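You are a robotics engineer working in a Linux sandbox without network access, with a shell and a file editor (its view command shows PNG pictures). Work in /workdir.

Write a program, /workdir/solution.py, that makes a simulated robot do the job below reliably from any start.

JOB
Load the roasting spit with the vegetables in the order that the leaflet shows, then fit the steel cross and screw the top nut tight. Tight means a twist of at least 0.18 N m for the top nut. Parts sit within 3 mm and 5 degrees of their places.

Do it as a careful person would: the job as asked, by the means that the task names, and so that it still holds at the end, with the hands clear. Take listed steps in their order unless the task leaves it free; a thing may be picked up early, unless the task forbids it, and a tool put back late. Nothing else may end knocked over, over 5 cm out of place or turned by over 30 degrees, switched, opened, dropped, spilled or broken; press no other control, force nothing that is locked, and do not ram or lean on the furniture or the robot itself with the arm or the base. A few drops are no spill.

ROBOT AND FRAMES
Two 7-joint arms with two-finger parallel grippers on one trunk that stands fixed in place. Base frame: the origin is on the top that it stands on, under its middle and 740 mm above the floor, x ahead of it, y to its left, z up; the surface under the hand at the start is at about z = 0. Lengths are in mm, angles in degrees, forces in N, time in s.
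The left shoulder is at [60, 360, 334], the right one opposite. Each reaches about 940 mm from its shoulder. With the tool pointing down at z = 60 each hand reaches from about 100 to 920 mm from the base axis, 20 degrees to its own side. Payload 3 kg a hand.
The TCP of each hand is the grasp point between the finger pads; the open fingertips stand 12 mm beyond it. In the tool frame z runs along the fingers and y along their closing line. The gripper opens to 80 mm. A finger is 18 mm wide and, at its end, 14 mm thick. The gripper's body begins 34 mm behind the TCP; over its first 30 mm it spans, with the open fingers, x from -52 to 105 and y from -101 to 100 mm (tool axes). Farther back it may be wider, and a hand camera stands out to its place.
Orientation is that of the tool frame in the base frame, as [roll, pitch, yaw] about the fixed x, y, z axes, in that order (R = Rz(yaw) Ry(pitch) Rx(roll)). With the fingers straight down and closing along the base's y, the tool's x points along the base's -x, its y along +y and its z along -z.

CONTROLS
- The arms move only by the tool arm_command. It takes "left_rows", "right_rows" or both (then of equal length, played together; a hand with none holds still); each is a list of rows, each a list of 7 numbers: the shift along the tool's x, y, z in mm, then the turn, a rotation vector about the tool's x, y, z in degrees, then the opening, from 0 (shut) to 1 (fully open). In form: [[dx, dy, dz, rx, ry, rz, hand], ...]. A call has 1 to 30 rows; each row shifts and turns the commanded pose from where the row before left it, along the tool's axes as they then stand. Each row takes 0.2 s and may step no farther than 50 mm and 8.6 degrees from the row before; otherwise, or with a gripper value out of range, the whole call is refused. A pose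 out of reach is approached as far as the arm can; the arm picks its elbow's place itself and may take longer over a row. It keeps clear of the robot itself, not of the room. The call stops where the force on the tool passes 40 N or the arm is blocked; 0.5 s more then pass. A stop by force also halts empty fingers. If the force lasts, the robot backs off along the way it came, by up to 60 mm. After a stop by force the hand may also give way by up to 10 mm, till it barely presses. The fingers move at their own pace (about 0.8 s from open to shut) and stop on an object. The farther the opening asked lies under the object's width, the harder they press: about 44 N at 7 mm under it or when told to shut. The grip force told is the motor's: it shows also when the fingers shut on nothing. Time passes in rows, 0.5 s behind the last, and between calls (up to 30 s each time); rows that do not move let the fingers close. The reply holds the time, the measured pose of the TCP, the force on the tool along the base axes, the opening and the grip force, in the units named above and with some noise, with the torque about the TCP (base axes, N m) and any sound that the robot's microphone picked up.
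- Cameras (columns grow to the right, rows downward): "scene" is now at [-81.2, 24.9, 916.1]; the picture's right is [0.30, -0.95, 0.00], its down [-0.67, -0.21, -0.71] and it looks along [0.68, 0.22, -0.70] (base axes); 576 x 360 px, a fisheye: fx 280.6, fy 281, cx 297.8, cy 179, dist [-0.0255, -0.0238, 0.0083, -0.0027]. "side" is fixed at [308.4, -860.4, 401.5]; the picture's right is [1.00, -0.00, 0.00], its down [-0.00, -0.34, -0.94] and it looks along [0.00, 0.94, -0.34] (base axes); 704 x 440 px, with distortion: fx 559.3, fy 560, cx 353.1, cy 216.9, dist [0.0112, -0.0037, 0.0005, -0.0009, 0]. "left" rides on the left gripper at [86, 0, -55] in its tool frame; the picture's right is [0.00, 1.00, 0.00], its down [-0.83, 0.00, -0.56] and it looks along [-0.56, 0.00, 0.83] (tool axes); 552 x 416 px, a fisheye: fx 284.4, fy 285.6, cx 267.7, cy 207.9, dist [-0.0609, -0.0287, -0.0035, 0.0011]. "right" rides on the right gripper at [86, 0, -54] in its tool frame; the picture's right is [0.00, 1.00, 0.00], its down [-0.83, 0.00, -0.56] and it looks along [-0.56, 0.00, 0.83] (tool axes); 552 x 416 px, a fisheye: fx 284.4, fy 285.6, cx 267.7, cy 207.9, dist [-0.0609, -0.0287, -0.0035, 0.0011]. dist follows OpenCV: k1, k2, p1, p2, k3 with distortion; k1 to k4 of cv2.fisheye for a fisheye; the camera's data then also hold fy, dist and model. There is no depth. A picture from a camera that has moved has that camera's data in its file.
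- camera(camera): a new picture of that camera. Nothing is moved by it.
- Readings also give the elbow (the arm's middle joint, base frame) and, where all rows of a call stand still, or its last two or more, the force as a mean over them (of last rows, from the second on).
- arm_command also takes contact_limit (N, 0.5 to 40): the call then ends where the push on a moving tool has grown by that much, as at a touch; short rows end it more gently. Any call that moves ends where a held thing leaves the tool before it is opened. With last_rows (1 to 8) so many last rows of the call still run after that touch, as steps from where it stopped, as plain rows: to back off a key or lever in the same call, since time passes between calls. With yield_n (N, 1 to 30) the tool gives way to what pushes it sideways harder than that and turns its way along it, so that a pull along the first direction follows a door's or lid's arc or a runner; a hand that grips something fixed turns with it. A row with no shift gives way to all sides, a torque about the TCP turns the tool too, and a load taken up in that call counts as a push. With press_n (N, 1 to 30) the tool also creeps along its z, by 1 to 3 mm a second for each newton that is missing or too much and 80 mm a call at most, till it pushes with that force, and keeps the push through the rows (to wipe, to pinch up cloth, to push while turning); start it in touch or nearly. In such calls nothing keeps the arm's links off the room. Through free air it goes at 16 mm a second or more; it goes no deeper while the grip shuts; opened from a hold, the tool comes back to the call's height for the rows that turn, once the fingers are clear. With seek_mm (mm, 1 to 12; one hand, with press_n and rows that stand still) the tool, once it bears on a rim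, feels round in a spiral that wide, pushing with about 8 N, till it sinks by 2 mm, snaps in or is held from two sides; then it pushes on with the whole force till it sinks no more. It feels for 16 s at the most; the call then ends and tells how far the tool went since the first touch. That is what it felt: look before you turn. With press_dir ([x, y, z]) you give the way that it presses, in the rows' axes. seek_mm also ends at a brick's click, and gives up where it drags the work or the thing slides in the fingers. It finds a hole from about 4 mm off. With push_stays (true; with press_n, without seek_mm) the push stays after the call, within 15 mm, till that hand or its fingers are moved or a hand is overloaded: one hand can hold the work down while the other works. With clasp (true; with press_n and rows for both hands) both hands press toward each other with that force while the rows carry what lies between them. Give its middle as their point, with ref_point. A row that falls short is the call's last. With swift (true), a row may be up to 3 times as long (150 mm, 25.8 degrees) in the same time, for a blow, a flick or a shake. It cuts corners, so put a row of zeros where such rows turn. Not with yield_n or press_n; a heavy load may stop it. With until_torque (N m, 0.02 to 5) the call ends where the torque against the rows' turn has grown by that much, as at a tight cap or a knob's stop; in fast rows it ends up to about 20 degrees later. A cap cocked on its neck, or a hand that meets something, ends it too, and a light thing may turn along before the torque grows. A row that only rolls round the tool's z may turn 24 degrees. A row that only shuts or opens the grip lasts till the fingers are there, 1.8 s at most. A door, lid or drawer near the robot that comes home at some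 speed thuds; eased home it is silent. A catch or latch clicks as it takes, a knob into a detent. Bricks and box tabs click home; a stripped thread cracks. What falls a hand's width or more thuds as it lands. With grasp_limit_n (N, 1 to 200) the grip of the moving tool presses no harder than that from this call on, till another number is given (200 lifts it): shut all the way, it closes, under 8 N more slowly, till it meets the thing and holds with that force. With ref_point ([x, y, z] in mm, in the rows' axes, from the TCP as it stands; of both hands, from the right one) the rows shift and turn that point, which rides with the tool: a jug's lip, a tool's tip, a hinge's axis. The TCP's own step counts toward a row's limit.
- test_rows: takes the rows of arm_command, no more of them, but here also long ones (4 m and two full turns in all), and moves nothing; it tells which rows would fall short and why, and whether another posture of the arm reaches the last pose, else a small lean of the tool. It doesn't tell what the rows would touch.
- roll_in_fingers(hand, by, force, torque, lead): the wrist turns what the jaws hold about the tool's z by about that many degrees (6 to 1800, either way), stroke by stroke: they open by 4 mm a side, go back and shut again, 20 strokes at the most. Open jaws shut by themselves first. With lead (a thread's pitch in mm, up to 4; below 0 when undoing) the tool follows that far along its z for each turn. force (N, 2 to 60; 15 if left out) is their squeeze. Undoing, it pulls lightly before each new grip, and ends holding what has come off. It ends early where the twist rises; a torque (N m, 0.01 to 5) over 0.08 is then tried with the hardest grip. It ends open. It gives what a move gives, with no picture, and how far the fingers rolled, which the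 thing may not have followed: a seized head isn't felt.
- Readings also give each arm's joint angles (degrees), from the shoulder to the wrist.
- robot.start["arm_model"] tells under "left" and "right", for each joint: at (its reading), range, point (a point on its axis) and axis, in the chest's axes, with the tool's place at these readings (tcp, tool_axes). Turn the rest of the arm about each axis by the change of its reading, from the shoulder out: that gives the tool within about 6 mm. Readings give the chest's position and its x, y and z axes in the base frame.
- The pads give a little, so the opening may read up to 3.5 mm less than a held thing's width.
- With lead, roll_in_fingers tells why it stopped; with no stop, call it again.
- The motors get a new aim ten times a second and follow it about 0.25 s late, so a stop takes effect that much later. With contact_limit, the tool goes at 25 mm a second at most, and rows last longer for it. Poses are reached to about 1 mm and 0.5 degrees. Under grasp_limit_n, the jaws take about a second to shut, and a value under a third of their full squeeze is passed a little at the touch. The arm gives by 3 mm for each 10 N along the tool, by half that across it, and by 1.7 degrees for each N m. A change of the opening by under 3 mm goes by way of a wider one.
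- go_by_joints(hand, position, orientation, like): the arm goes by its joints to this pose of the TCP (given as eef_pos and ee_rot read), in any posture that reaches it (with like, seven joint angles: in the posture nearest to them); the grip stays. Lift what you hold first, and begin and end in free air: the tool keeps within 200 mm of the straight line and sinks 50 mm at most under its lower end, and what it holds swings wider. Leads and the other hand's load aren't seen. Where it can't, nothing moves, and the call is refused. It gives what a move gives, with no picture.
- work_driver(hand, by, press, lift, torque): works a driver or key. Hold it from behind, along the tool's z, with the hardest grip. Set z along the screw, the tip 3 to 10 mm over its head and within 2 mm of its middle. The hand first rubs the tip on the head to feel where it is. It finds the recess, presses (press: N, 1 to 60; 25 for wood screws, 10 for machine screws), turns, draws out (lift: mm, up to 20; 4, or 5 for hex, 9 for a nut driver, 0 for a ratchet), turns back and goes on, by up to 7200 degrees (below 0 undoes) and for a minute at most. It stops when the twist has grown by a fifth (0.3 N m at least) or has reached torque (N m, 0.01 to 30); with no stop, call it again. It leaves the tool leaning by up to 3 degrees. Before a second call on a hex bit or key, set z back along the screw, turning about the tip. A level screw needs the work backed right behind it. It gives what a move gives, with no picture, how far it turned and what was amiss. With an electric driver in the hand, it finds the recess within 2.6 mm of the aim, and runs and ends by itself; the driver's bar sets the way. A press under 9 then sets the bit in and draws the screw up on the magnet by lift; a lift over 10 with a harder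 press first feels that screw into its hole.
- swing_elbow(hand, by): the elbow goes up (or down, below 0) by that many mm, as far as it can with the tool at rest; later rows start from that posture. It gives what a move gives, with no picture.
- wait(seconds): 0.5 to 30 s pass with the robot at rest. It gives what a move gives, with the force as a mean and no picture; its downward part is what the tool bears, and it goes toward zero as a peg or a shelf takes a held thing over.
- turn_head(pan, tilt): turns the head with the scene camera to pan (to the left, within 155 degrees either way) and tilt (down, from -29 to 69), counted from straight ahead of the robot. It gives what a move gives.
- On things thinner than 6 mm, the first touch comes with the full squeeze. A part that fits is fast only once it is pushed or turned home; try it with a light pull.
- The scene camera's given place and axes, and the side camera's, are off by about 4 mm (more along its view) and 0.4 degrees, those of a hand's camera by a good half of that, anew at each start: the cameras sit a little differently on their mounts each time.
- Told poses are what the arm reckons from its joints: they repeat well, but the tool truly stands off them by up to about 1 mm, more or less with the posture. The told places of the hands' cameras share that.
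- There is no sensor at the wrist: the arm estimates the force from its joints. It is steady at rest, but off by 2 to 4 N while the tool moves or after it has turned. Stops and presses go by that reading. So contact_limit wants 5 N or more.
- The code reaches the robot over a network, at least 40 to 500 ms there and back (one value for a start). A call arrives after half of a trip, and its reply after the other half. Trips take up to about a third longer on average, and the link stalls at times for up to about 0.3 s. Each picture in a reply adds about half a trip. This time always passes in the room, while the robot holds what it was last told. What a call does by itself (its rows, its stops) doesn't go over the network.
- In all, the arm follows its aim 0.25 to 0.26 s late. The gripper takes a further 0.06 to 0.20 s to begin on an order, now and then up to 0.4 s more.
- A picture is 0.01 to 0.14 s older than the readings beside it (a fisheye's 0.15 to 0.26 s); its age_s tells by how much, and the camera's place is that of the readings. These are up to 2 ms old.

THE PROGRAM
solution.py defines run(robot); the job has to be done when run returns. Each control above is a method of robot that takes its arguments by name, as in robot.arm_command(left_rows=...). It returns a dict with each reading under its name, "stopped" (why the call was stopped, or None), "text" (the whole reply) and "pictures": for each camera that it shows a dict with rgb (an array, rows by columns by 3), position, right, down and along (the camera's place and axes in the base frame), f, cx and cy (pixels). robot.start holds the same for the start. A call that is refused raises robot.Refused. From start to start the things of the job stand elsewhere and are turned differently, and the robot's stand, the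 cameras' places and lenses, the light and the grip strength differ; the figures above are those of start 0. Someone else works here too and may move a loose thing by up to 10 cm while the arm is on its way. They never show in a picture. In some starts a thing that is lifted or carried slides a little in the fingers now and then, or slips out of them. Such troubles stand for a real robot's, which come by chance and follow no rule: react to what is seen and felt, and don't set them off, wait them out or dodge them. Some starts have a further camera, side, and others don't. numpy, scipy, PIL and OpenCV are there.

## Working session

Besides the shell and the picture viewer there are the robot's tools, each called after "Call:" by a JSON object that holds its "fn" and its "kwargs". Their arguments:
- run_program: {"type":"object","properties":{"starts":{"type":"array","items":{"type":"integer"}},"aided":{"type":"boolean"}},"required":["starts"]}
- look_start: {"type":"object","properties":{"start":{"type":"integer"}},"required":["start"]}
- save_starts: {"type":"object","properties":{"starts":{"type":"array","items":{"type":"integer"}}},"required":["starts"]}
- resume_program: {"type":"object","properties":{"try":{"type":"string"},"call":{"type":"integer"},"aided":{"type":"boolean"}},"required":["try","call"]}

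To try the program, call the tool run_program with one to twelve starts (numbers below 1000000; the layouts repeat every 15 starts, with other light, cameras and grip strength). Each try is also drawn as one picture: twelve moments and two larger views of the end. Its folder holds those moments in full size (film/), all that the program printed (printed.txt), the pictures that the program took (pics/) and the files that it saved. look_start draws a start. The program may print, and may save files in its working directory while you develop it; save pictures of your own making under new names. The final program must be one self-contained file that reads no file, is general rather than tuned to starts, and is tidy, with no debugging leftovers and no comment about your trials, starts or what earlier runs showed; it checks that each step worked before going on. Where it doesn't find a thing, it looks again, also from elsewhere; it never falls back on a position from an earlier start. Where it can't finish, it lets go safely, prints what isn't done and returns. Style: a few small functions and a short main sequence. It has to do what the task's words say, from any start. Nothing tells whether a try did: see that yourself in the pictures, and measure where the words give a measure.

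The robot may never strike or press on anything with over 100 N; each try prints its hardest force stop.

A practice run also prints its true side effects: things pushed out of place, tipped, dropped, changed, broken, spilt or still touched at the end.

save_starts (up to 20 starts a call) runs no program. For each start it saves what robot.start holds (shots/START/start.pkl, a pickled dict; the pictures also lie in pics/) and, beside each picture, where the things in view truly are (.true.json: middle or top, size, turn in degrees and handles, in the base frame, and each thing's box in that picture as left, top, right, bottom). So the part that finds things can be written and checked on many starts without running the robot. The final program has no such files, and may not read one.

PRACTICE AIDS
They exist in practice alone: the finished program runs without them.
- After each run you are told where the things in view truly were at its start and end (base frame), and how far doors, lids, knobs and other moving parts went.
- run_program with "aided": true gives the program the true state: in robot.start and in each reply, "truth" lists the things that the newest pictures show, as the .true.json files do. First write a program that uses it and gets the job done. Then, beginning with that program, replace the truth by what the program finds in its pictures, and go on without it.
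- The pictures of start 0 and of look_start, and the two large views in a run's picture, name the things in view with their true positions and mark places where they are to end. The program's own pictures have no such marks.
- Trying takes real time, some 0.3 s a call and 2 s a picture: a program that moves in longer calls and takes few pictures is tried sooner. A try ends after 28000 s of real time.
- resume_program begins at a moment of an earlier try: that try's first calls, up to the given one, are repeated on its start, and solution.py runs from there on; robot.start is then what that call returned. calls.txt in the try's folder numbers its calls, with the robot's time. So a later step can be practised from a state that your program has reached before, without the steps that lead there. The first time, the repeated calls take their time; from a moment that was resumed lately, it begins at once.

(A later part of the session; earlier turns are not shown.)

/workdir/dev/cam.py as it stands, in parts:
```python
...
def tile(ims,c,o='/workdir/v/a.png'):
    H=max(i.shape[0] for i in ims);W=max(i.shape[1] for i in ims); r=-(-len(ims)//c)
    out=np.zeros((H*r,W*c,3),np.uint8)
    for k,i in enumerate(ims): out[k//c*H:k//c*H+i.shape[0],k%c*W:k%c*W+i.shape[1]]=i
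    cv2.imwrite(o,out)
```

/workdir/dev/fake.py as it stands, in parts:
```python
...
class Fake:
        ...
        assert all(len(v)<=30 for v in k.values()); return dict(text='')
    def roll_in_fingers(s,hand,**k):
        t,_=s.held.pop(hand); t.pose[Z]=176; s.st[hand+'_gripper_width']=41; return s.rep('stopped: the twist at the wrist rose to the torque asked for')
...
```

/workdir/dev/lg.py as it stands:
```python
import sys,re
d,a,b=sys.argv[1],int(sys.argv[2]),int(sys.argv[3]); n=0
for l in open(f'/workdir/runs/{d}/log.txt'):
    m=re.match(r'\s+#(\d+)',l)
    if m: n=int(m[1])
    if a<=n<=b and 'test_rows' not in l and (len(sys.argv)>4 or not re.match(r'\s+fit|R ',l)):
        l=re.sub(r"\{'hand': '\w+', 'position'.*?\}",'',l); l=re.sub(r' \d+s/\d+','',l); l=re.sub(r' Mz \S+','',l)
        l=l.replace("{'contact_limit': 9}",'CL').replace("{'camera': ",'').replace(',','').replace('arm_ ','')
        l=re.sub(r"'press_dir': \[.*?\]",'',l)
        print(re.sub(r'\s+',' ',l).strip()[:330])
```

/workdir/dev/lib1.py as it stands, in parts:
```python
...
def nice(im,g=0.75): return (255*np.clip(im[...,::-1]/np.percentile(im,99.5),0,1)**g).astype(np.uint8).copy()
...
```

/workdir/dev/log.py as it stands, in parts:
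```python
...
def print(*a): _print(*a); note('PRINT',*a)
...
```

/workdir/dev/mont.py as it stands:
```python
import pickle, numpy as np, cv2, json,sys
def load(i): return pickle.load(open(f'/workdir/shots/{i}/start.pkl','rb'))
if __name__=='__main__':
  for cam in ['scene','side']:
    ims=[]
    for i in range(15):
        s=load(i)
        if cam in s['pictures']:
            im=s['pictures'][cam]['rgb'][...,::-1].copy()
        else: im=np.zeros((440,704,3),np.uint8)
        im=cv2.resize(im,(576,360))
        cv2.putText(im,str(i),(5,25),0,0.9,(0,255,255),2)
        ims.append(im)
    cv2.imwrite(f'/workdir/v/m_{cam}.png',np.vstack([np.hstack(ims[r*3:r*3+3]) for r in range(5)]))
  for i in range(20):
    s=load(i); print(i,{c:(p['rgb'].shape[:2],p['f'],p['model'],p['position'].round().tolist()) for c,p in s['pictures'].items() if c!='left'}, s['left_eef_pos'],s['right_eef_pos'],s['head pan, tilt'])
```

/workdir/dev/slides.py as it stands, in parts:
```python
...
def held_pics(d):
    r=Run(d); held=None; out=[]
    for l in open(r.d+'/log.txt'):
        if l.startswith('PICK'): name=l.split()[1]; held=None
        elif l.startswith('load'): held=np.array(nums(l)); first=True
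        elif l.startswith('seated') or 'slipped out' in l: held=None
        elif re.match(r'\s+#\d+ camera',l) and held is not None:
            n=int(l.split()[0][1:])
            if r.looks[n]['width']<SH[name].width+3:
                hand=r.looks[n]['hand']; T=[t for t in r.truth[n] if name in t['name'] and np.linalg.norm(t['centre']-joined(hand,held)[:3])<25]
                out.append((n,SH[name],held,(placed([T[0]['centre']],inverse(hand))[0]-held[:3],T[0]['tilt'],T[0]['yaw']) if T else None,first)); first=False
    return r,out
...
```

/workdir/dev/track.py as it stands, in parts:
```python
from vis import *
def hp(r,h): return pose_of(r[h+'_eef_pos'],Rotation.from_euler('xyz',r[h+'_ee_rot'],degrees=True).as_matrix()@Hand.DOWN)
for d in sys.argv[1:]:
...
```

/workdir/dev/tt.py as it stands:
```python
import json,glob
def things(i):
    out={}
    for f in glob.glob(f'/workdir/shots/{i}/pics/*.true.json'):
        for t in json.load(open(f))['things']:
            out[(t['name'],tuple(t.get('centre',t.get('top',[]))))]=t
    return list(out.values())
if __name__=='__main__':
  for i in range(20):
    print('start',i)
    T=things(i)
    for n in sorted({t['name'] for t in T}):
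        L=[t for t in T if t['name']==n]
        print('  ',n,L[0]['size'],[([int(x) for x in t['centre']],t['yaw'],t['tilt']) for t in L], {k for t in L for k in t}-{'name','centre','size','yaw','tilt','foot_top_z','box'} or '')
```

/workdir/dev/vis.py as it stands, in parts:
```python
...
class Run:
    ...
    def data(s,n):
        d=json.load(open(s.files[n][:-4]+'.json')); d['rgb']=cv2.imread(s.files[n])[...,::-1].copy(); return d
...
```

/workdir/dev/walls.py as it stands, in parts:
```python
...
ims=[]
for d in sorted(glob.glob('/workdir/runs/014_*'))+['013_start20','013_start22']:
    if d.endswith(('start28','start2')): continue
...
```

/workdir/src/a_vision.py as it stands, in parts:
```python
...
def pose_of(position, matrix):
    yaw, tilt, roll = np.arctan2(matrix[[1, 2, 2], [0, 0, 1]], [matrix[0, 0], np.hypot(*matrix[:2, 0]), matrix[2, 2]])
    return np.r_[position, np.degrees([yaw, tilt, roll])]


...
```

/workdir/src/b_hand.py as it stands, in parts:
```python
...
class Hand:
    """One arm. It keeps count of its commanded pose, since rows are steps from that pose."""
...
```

View /workdir/v/a.png

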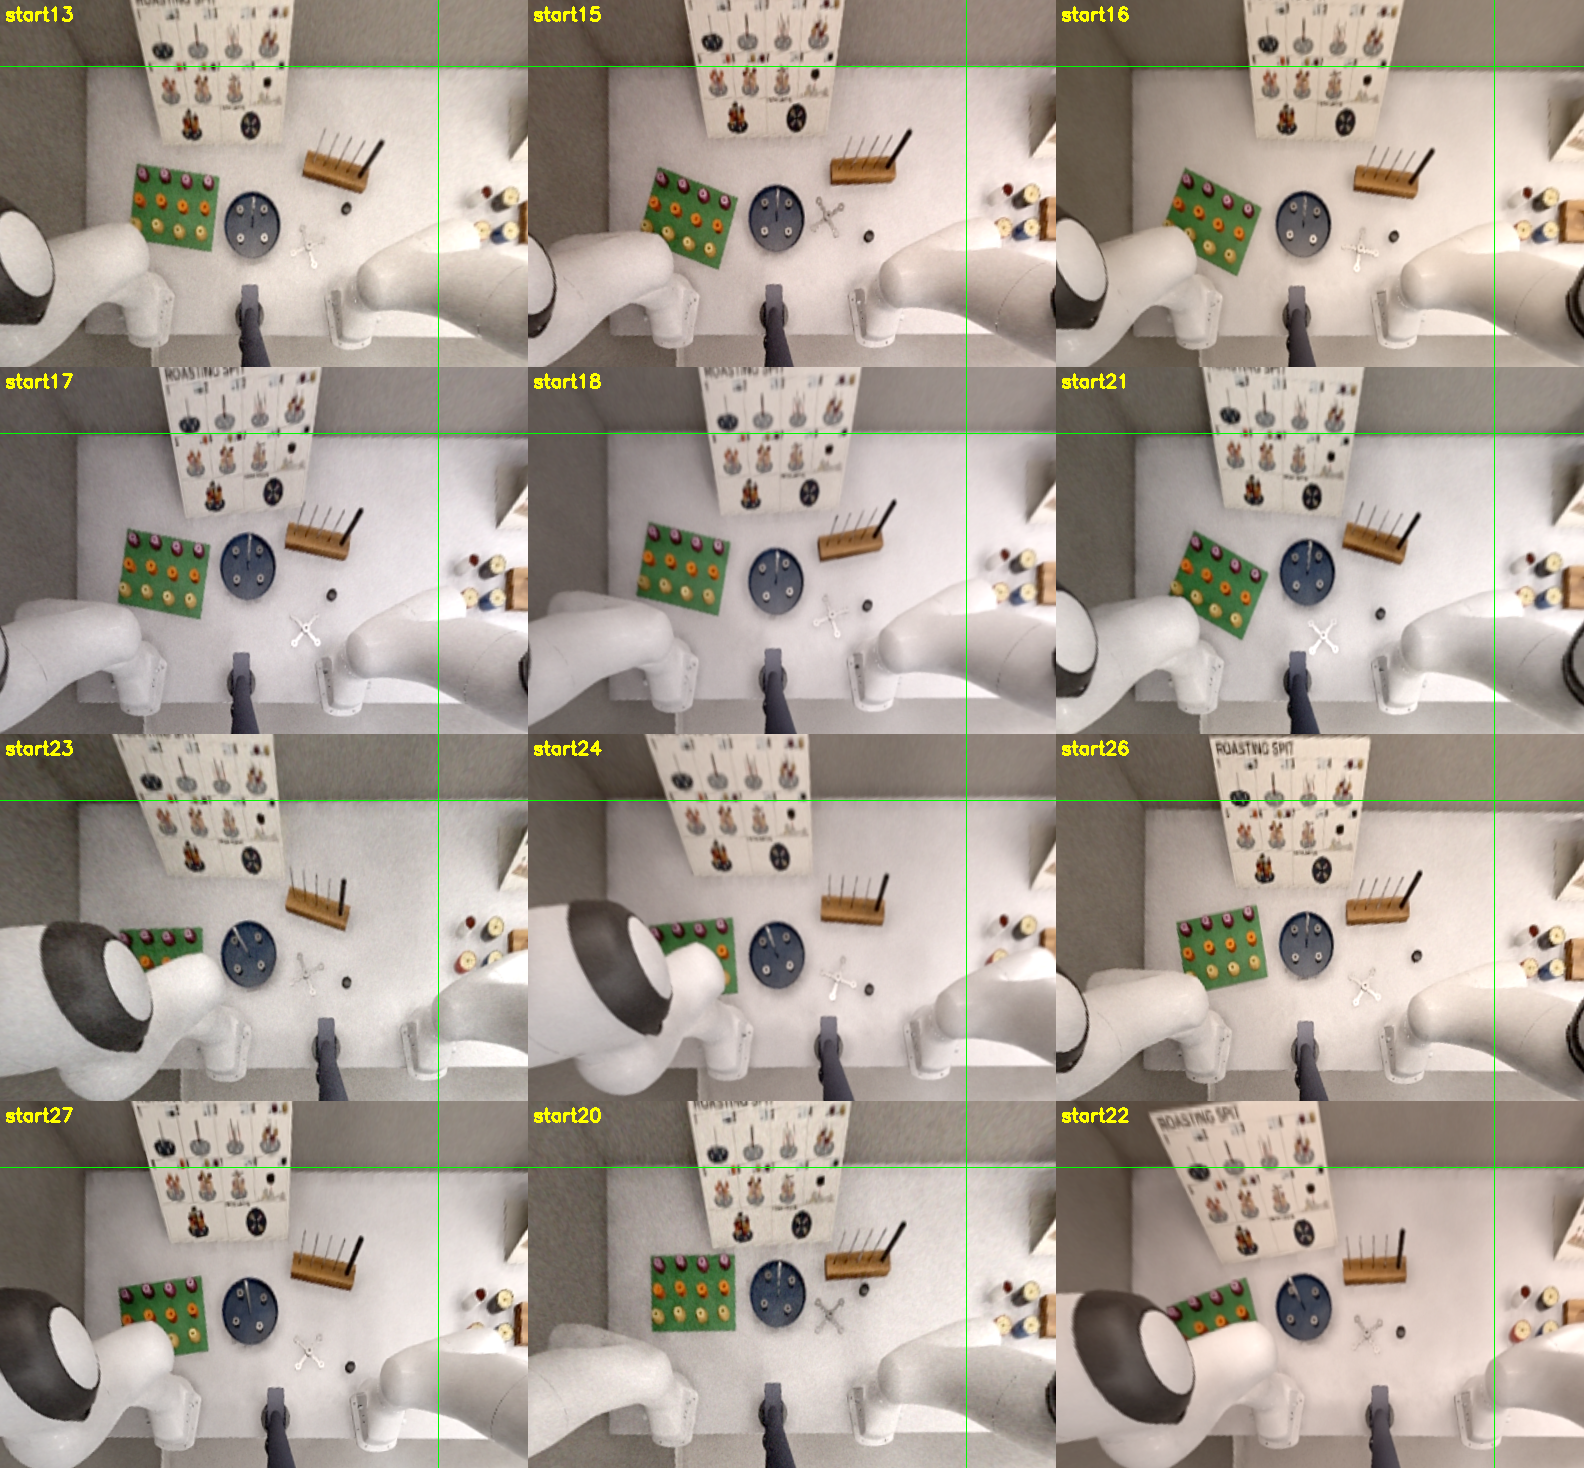

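```bash
cd /workdir/dev; python - <<'E'
from vis import *
s=load(0)
for h in('left','right'): print(h,s['arm_model'][h]['range'])
def hp(r,h): return pose_of(r[h+'_eef_pos'],Rotation.from_euler('xyz',r[h+'_ee_rot'],degrees=True).as_matrix()@Hand.DOWN)
for h,sy in(('left',360),('right',-360)):
  D=[]
  for d in glob.glob('/workdir/runs/014_*'):
    for l in pickle.load(open(d+'/log.pkl','rb')):
        if l[1] in('arm_command','go_by_joints'):
            p=hp(l[3],h); rel=(p[3]-np.degrees(np.arctan2(p[1]-sy,p[0]-60))+135)%360-135; q=l[3][h+'_joint angles']; D.append((rel,q[2],q[6],*l[3][h+'_elbow']))
  D=np.array(D)
  for a in range(-100,180,20):
    m=(D[:,0]>a)&(D[:,0]<a+20)
    if m.any(): print(h,a,m.sum(),'q3',np.percentile(D[m,1],[0,50,100]),'q7',np.percentile(D[m,2],[0,100]),'elb y',np.percentile(D[m,4],[0,100]),'z',D[m,5].min())
E
grep -l 'leant' ../runs/01[34]_*/log.txt; grep -h CLOSEUP ../runs/014_*/log.txt | wc -l; python - <<'E'
from vis import *
ims=[]
for d in sorted(glob.glob('/workdir/runs/014_*')):
    r=Run(d); z=[l[3][l[2]['hand']+'_eef_pos'][2] for l in r.log if l[1]=='roll_in_fingers']
    for l in open(d+'/log.txt'):
        if l.startswith('CLOSEUP'):
            im=cv2.resize(nice(r.data(int(l.split()[1]))['rgb'])[20:300,90:450],None,fx=1.1,fy=1.1)[::-1,::-1].copy(); cv2.putText(im,d[-7:]+str(z),(5,20),0,.5,(0,255,0),1); ims.append(im)
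tile(ims,4)
E
```

```text
left [[-164.0, 164.0], [-99.0, 99.0], [-164.0, 164.0], [6.0, 174.0], [-164.0, 164.0], [-33.0, 179.0], [-209.0, 119.0]]
right [[-164.0, 164.0], [-99.0, 99.0], [-164.0, 164.0], [6.0, 174.0], [-164.0, 164.0], [-33.0, 179.0], [-209.0, 119.0]]
left -100 23 q3 [-9.9 -5.1  1.5] q7 [-89.5 -35.1] elb y [232. 497.] z 593.8
left -80 86 q3 [-20.3   6.2  42.5] q7 [-79.5 -11.3] elb y [ 83.8 466.1] z 435.8
left -60 131 q3 [-68.4   2.5  78.3] q7 [-134.7  -18.4] elb y [165.1 451.2] z 565.0
left -40 238 q3 [-27.6   0.8  24.4] q7 [-136.3   -5. ] elb y [113.2 484.1] z 536.9
left -20 1931 q3 [-74.2  -4.1  24.1] q7 [-27.9  18.9] elb y [106.  482.1] z 531.0
left 0 1551 q3 [-26.7  -1.8  54. ] q7 [-20.9  35. ] elb y [136.9 485.1] z 564.9
left 20 217 q3 [-32.8   1.5  49.6] q7 [ 3.8 55. ] elb y [ 79.1 489.1] z 453.9
left 40 230 q3 [-48.8   2.8  40.5] q7 [  7.6 119. ] elb y [ 64.  514.2] z 420.9
left 60 162 q3 [-118.8    9.7   75.6] q7 [ 22.8 117.3] elb y [ 88.  515.1] z 471.1
left 80 83 q3 [-53.    7.1 127. ] q7 [-209.   119.4] elb y [ 80.1 461.2] z 357.0
left 100 66 q3 [-66.     7.85 114.2 ] q7 [-208.8  119.8] elb y [ 77.9 419. ] z 457.1
left 120 39 q3 [-90.3 -59.4 141.9] q7 [-208.7  118.8] elb y [ 61.9 362. ] z 466.1
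left 140 271 q3 [-93.9  76.9 121.2] q7 [-206.5  118.9] elb y [ 37.9 420. ] z 375.0
left 160 26 q3 [  6.3  71.  109.8] q7 [ 13.8 118.9] elb y [ 43.  531.9] z 379.1
right -80 56 q3 [-49.2    5.95  22.9 ] q7 [ 56.4 110.7] elb y [-440.  -162.9] z 582.1
right -60 59 q3 [-14.9   1.5  15.3] q7 [31.1 54.6] elb y [-496.7  -93.1] z 512.0
right -40 84 q3 [-15.6   2.   21.8] q7 [12.6 50.9] elb y [-505.   -72.9] z 429.1
right -20 1451 q3 [-16.5  -5.6  25.3] q7 [-7.8 26.7] elb y [-496.8 -133. ] z 542.8
right 0 1488 q3 [-29.5  -8.7  27.1] q7 [-63.1  14.9] elb y [-458.9  -59.9] z 404.0
right 20 441 q3 [-20.8   0.3  25.9] q7 [-53.2 -15.8] elb y [-446.9  -90.1] z 472.1
right 40 414 q3 [-20.9   3.5  45.8] q7 [-78.7 -20.2] elb y [-444.1  -64. ] z 418.9
right 60 466 q3 [-34.    4.   61.1] q7 [-92. -40.] elb y [-527.   -53.9] z 392.0
right 80 189 q3 [-48.2   2.8  17.9] q7 [-120.4  -67.2] elb y [-412.  -171.1] z 564.1
right 100 19 q3 [-7.   1.2 15.1] q7 [-116.   -75.5] elb y [-441.9 -121.1] z 528.0
right 120 33 q3 [-52.4   3.5  17.4] q7 [-140.1  -44. ] elb y [-453.   -96.2] z 474.0
right 140 59 q3 [-17.8   5.7  42.9] q7 [-166.7 -125.1] elb y [-361.9  -69. ] z 385.0
right 160 161 q3 [-12.3  14.1  26.5] q7 [-180.8 -109.6] elb y [-455.   -67.9] z 407.9
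../runs/014_start13/log.txt
../runs/014_start17/log.txt
../runs/014_start28/log.txt
7
```

View /workdir/v/a.png

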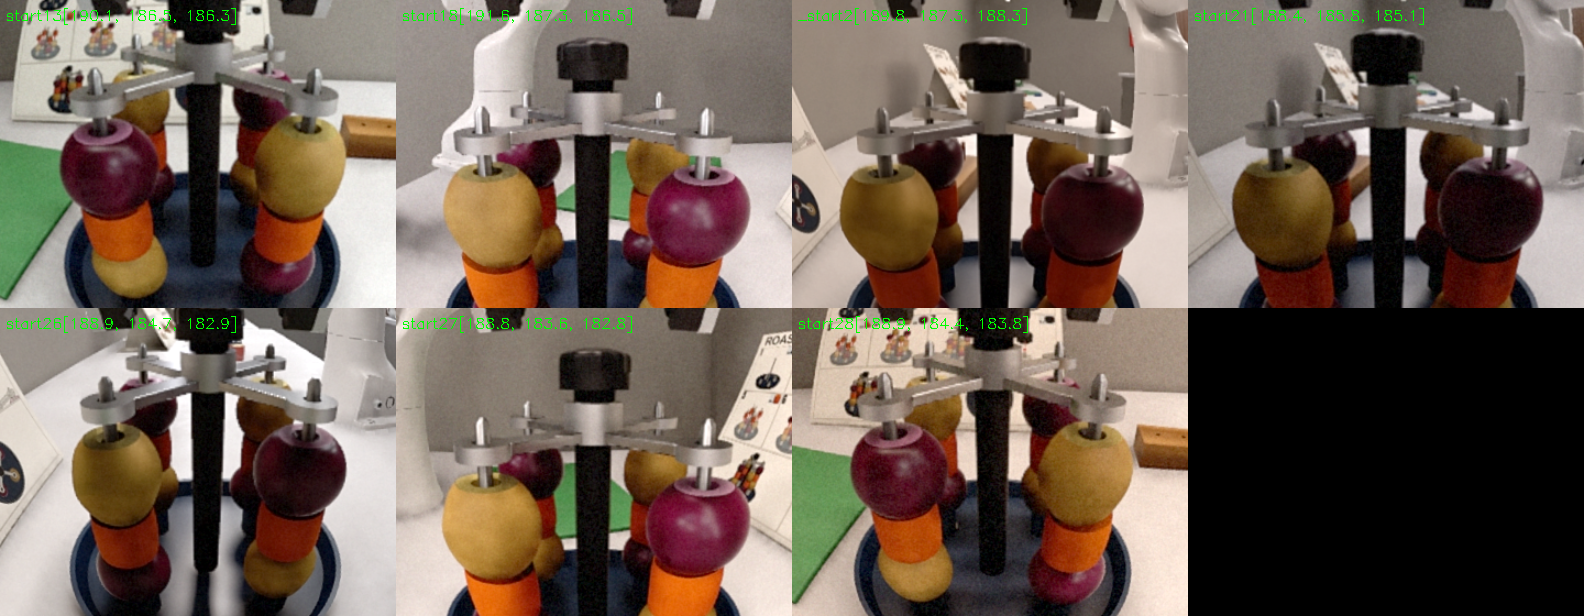

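```bash
cd /workdir; for s in 13 28; do n=$(grep 'leant' runs/014_start$s/log.txt | head -1 | grep -o '#[0-9]*' | tr -d '#'); python dev/lg.py 014_start$s $((n-4)) $((n+1)) | cut -c1-260; echo; grep -c leant runs/014_start$s/log.txt; done; python dev/sm.py 014_start28 014_start2 014_start26 014_start18| cut -c1-300 | grep '!!\|==\|SET\|SLID\|SEEK\|touch\|PAN'
```

```text
#787 l [214.5 -8.0 194.9] [-179.7 35.1 -179.0] F [0.9 1.7 -1.7] w 51.5 0.0 q [37 -16 40 158 -47 34 116]
#788 camera 'left'}
CLOSEUP 788
#789 l [214.6 -8.2 224.8] [-179.7 35.0 -178.9] F [1.2 1.0 -2.1] w 51.5 0.1 q [41 -21 36 158 -39 36 108]
#790 go_b l [215.0 -8.6 224.6] [-179.7 34.8 -179.1] F [0.0 0.4 -1.5] w 51.5 0.1 q [68 -17 8 157 -50 43 116]
#791 l [328.1 94.1 400.2] [-179.8 30.1 -179.1] F [0.8 0.8 -1.3] w 51.5 0.0 q [65 -44 -10 153 -38 59 75] the left forearm leant on something up to 14 N
#792 l [330.6 96.8 403.3] [179.9 30.1 -179.3] F [0.8 0.0 -2.2] w 51.5 0.1 q [65 -44 -10 153 -38 60 74] the left forearm leant on something up to 28 N stops so far: 1 stopped in row 2 (left hand): the arm was blocked (forearm on something outside); the commande

2
#650 l [215.0 -7.6 194.7] [-179.9 35.2 -178.2] F [3.6 -1.6 0.5] w 51.6 0.0 q [36 -15 40 158 -46 35 117]
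#651 camera 'left'}
CLOSEUP 651
#652 l [215.0 -7.7 224.9] [-179.9 35.1 -178.1] F [2.7 -1.6 -0.8] w 51.6 0.0 q [40 -21 37 158 -38 37 109]
#653 go_b l [214.7 -8.1 224.9] [-179.7 35.2 -178.1] F [3.0 -2.2 -0.4] w 51.6 0.0 q [69 -16 8 157 -50 44 117]
#654 l [328.0 94.4 400.0] [179.9 29.9 -178.8] F [2.9 -0.2 -0.8] w 51.6 0.2 q [67 -44 -10 153 -38 60 76] the left forearm leant on something up to 25 N
#655 l [329.8 96.6 401.7] [179.3 29.8 -179.2] F [3.0 -1.2 -0.3] w 51.6 0.1 q [66 -44 -10 153 -38 61 75] the left forearm leant on something up to 36 N hardest press of base trunk or arm so far: 34 N stops so far: 1 stopped in row 2 (left hand): the arm was blo

2
== 014_start28
 PAN(264.8 -6.8 1.4 q0.85) PAN(264.3 -7.3 1.2 q0.81)
onion r (385,148) y120 t0 !!onion: it slipped out of the fingers
onion l (388,222) y-61 t0 !!onion: things are not where they were seen before
carrot r (312,159) y120 t0 STOP#326 !!carrot: it slipped out of the fingers
carrot l (334,386) y15 t-12 >y-44 t-12 STOP#417 !!carrot: it slipped out of the fingers
nut l (320,-338) y-15 t0 >y-44 t-0 held(-2 0 2 q0.56) pan(0.1 0.3 q0.28) STOP#639 seat(-0.2 -1.7 q0.57) !!Done: the spit is loaded and its nut is tight. STOP#655
== 014_start2
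 PAN(341.8 -23.0 2.2 q0.87) PAN(341.9 -23.3 1.9 q0.82)
potato r (247,254) y120 t0 !!potato: it slipped out of the fingers
onion l (409,298) y14 t0 >y-43 t-0 STOP#520 !!onion: it slipped out of the fingers
onion r (470,198) y179 t-50 !!onion: things are not where they were seen before
onion r (470,198) y178 t-51 !!onion: things are not where they were seen before
nut l (264,-321) y-45 t0 >y-28 t-0 held(1 -1 4 q0.60) pan(0.4 -0.3 q0.34) STOP#701 seat(0.3 0.6 q0.51) !!Done: the spit is loaded and its nut is tight.
== 014_start26
 PAN(321.1 -4.5 2.2 q0.86) PAN(319.6 -4.0 2.2 q0.83)
carrot r (308,342) y150 t0 !!carrot: the fingers missed it
carrot r (308,341) y45 t0 !!carrot: things are not where they were seen before
potato r (216,403) y150 t20 !!potato: things are not where they were seen before
nut r (294,-404) y150 t20 SET DOWN [405.  108.8  12.2 209. touch@18.9
nut l (403,109) y-120 t0 >y-43 t-0 held(0 -1 7 q0.57) pan(0.3 0.5 q0.42) STOP#633 seat(-0.5 2.0 q0.54) !!Done: the spit is loaded and its nut is tight.
== 014_start18
 PAN(287.7 -11.9 8.8 q0.87) PAN(287.5 -12.4 9.3 q0.81)
carrot r (324,283) y120 t0 !!carrot: things are not where they were seen before
potato l (284,449) y180 t20 !!potato: things are not where they were seen before
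potato l (284,449) y180 t20 !!potato: things are not where they were seen before
potato l (284,448) y180 t20 !!potato: things are not where they were seen before
potato l (284,449) y0 t-24 >y-111 t-24 held(1 -2 0 q0.66) pan(-0.3 -1.4 q0.60) PAN(288.0 -12.1 8.9 q0.58) >y-111 t-24 held(0 -1 0 q0.68) pan(-0.7 -0.9 q0.60) seat(-0.1 2.1 q0.53)
nut l (221,-337) y-150 t0 >y-36 t0 held(0 -2 7 q0.56) pan(-0.4 -0.2 q0.37) STOP#672 seat(-0.2 2.2 q0.59) !!Done: the spit is loaded and its nut is tight. STOP#689
```

```bash
cd /workdir; for s in 18 26 24 2 13 28; do echo == $s; grep -v '^   #' runs/014_start$s/log.txt | awk '/^PICK/{b=""; nm=$2} {if($0 !~ /fit/ || $2==nm) b=b"\n"$0} /not where/{print b}' | sed 's/  */ /g' | cut -c1-150; done
```

```text
== 18

PICK carrot right [324. 282.6 22. -0.5 0. 0. ] [324. 282.6 27. 119.5 0. 0. ] [ 0. 0. -5. 0. 0. 0.]
 fit carrot 1 [323.7 283.1 22. -0.2 0. 0. ] 0.86 True
 fit carrot 1 [344.7 357. 22. -0.4 0. 0. ] 0.87 True
 fit carrot 2 [324.9 285. 17.5 -0.2 0. 0. ] 0.39 False
pinpoint [323.7 283.1 22. -0.2 0. 0. ] True
PRINT carrot: things are not where they were seen before

PICK potato left [281.8 448.8 27. -0.4 0. 0. ] [283.5 448.8 31.7 179.6 20. 0. ] [ 0. 0. -5. -0. -20. -0.]
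 fit potato 1 [281.7 448.8 27. -0.4 0. 0. ] 0.71 True
 fit potato 2 [282.7 448.1 28.7 -0.4 0. 0. ] 0.66 False
 fit potato 2 [281.9 448.8 28.8 58.2 0. 17.1] 0.48 False
pinpoint [281.7 448.8 27. -0.4 0. 0. ] True
PRINT potato: things are not where they were seen before

PICK potato left [281.8 448.6 27. 0.2 0. 0. ] [283.5 448.6 31.7 180.2 20. 0. ] [ 0. 0. -5. -0. -20. -0.]
 fit potato 1 [281.3 449.1 27. -0.3 0. 0. ] 0.74 True
 fit potato 2 [282.4 448. 28.6 -0.3 0. 0. ] 0.71 False
 fit potato 2 [279.2 449.6 26.8 180.7 0. 71.1] 0.36 False
pinpoint [281.3 449.1 27. -0.3 0. 0. ] True
PRINT potato: things are not where they were seen before

PICK potato left [282.1 447.5 27. -0.5 0. 0. ] [283.8 447.5 31.7 179.5 20. 0. ] [ 0. 0. -5. -0. -20. -0.]
 fit potato 1 [281.8 449.1 27. -0.5 0. 0. ] 0.74 True
 fit potato 2 [282.6 448.2 28.7 -0.5 0. 0. ] 0.68 False
 fit potato 2 [278. 449.9 26.3 179.4 0. 69.6] 0.32 False
pinpoint [281.8 449.1 27. -0.5 0. 0. ] True
PRINT potato: things are not where they were seen before
== 26

PICK carrot right [307.8 341. 23.4 -0.1 0. 0. ] [307.8 341. 28.4 44.9 0. 0. ] [ 0. 0. -5. 0. 0. 0.]
 fit carrot 1 [284.6 274.7 22. -0.2 0. 0. ] 0.84 True
 fit carrot 1 [287.8 415.6 22. 0.2 0. 0. ] 0.88 True
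PRINT carrot: things are not where they were seen before

PICK potato right [214.3 403.7 27. 0.3 0. 0. ] [215.8 402.9 31.7 150.3 20. 0. ] [ 0. 0. -5. -0. -20. -0.]
 fit potato 1 [215.1 404.7 27. -0. 0. 0. ] 0.74 True
 fit potato 2 [215.9 402.7 28.7 -0. 0. 0. ] 0.73 False
 fit potato 2 [ 214.8 403.2 29.3 -120.1 0. 56. ] 0.32 False
pinpoint [215.1 404.7 27. -0. 0. 0. ] True
PRINT potato: things are not where they were seen before
== 24

PICK potato left [180.8 588.3 27. -0. 0. 0. ] [182.3 589.2 31.7 210. 20. 0. ] [ 0. 0. -5. -0. -20. -0.]
 fit potato 1 [192.3 511.9 27. -0.1 0. 0. ] 0.69 True
 fit potato 1 [180.2 587.7 27. -0.4 0. 0. ] 0.71 True
 fit potato 2 [180.7 588. 27.4 -0.4 0. 0. ] 0.62 False
 fit potato 2 [181. 587.8 28.1 -80.3 0. 27.4] 0.37 False
pinpoint [180.2 587.7 27. -0.4 0. 0. ] True
PRINT potato: things are not where they were seen before

PICK potato left [182.8 587.3 27. -0.3 0. 0. ] [184.3 588.2 31.7 209.7 20. 0. ] [ 0. 0. -5. -0. -20. -0.]
 fit potato 1 [180.4 587.9 27. -0.4 0. 0. ] 0.68 True
 fit potato 1 [192.5 512.2 27. -0.3 0. 0. ] 0.64 True
 fit potato 2 [181.2 588.1 27.7 -0.4 0. 0. ] 0.63 False
 fit potato 2 [181.6 588. 28. -82.7 0. 14.6] 0.39 False
pinpoint [180.4 587.9 27. -0.4 0. 0. ] True
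PRINT potato: things are not where they were seen before
== 2

PICK onion right [473.9 197.7 20.1 -90.8 0. 50.4] [470.1 197.7 23.3 179.2 -50.4 -0. ] [ 0. 0. -5. 0. 0. 0.]
 fit onion 5 [473.8 198. 21.4 -90.8 0. 0. ] 0.42 True
 fit onion 5 [474. 197.5 20.6 -92.4 0. 53.3] 0.54 True
pinpoint [474. 197.5 20.6 -92.4 0. 53.3] False
PRINT onion: things are not where they were seen before

PICK onion right [473.7 197.5 20.2 -91.5 0. 51. ] [469.8 197.6 23.3 178.5 -51. -0. ] [ 0. 0. -5. 0. 0. 0.]
 fit onion 5 [473.6 198.2 21.3 -91.5 0. 0. ] 0.42 True
 fit onion 5 [473.8 197.7 20.9 -90.9 0. 53.1] 0.58 True
pinpoint [473.8 197.7 20.9 -90.9 0. 53.1] False
PRINT onion: things are not where they were seen before
== 13

PICK onion right [376.4 76.5 19.5 -87.9 -12.1 -7.1] [377.1 75.5 24.4 198.3 3.6 -13.6] [ 0. 0. -5. 0. 0. 0.]
 fit onion 1 [374.9 79.2 17. -0.4 0. 0. ] 0.75 True
PRINT onion: things are not where they were seen before
== 28

PICK onion left [387.7 221.8 25. -0.6 0. 0. ] [387.7 221.8 30. -60.6 0. 0. ] [ 0. 0. -5. 0. 0. 0.]
 fit onion 1 [387.6 221.3 25. -0.3 0. 0. ] 0.61 True
 fit onion 1 [402.3 295.7 25. -0.7 0. 0. ] 0.65 True
 fit onion 1 [311.5 164.1 25. 0.1 0. 0. ] 0.32 False
 fit onion 1 [414.1 160. 28. 42.3 0. 90. ] 0.44 True
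 fit onion 1 [402.4 296.8 28. -1.1 0. 90. ] 0.46 True
 fit onion 1 [388.9 224.5 28. -88.8 0. 90. ] 0.39 True
 fit onion 1 [312.2 165.2 28. -92.1 0. 90. ] 0.33 False
 fit onion 2 [389.1 225.2 32.4 -0.3 0. 0. ] 0.37 False
pinpoint [387.6 221.3 25. -0.3 0. 0. ] True
PRINT onion: things are not where they were seen before
```

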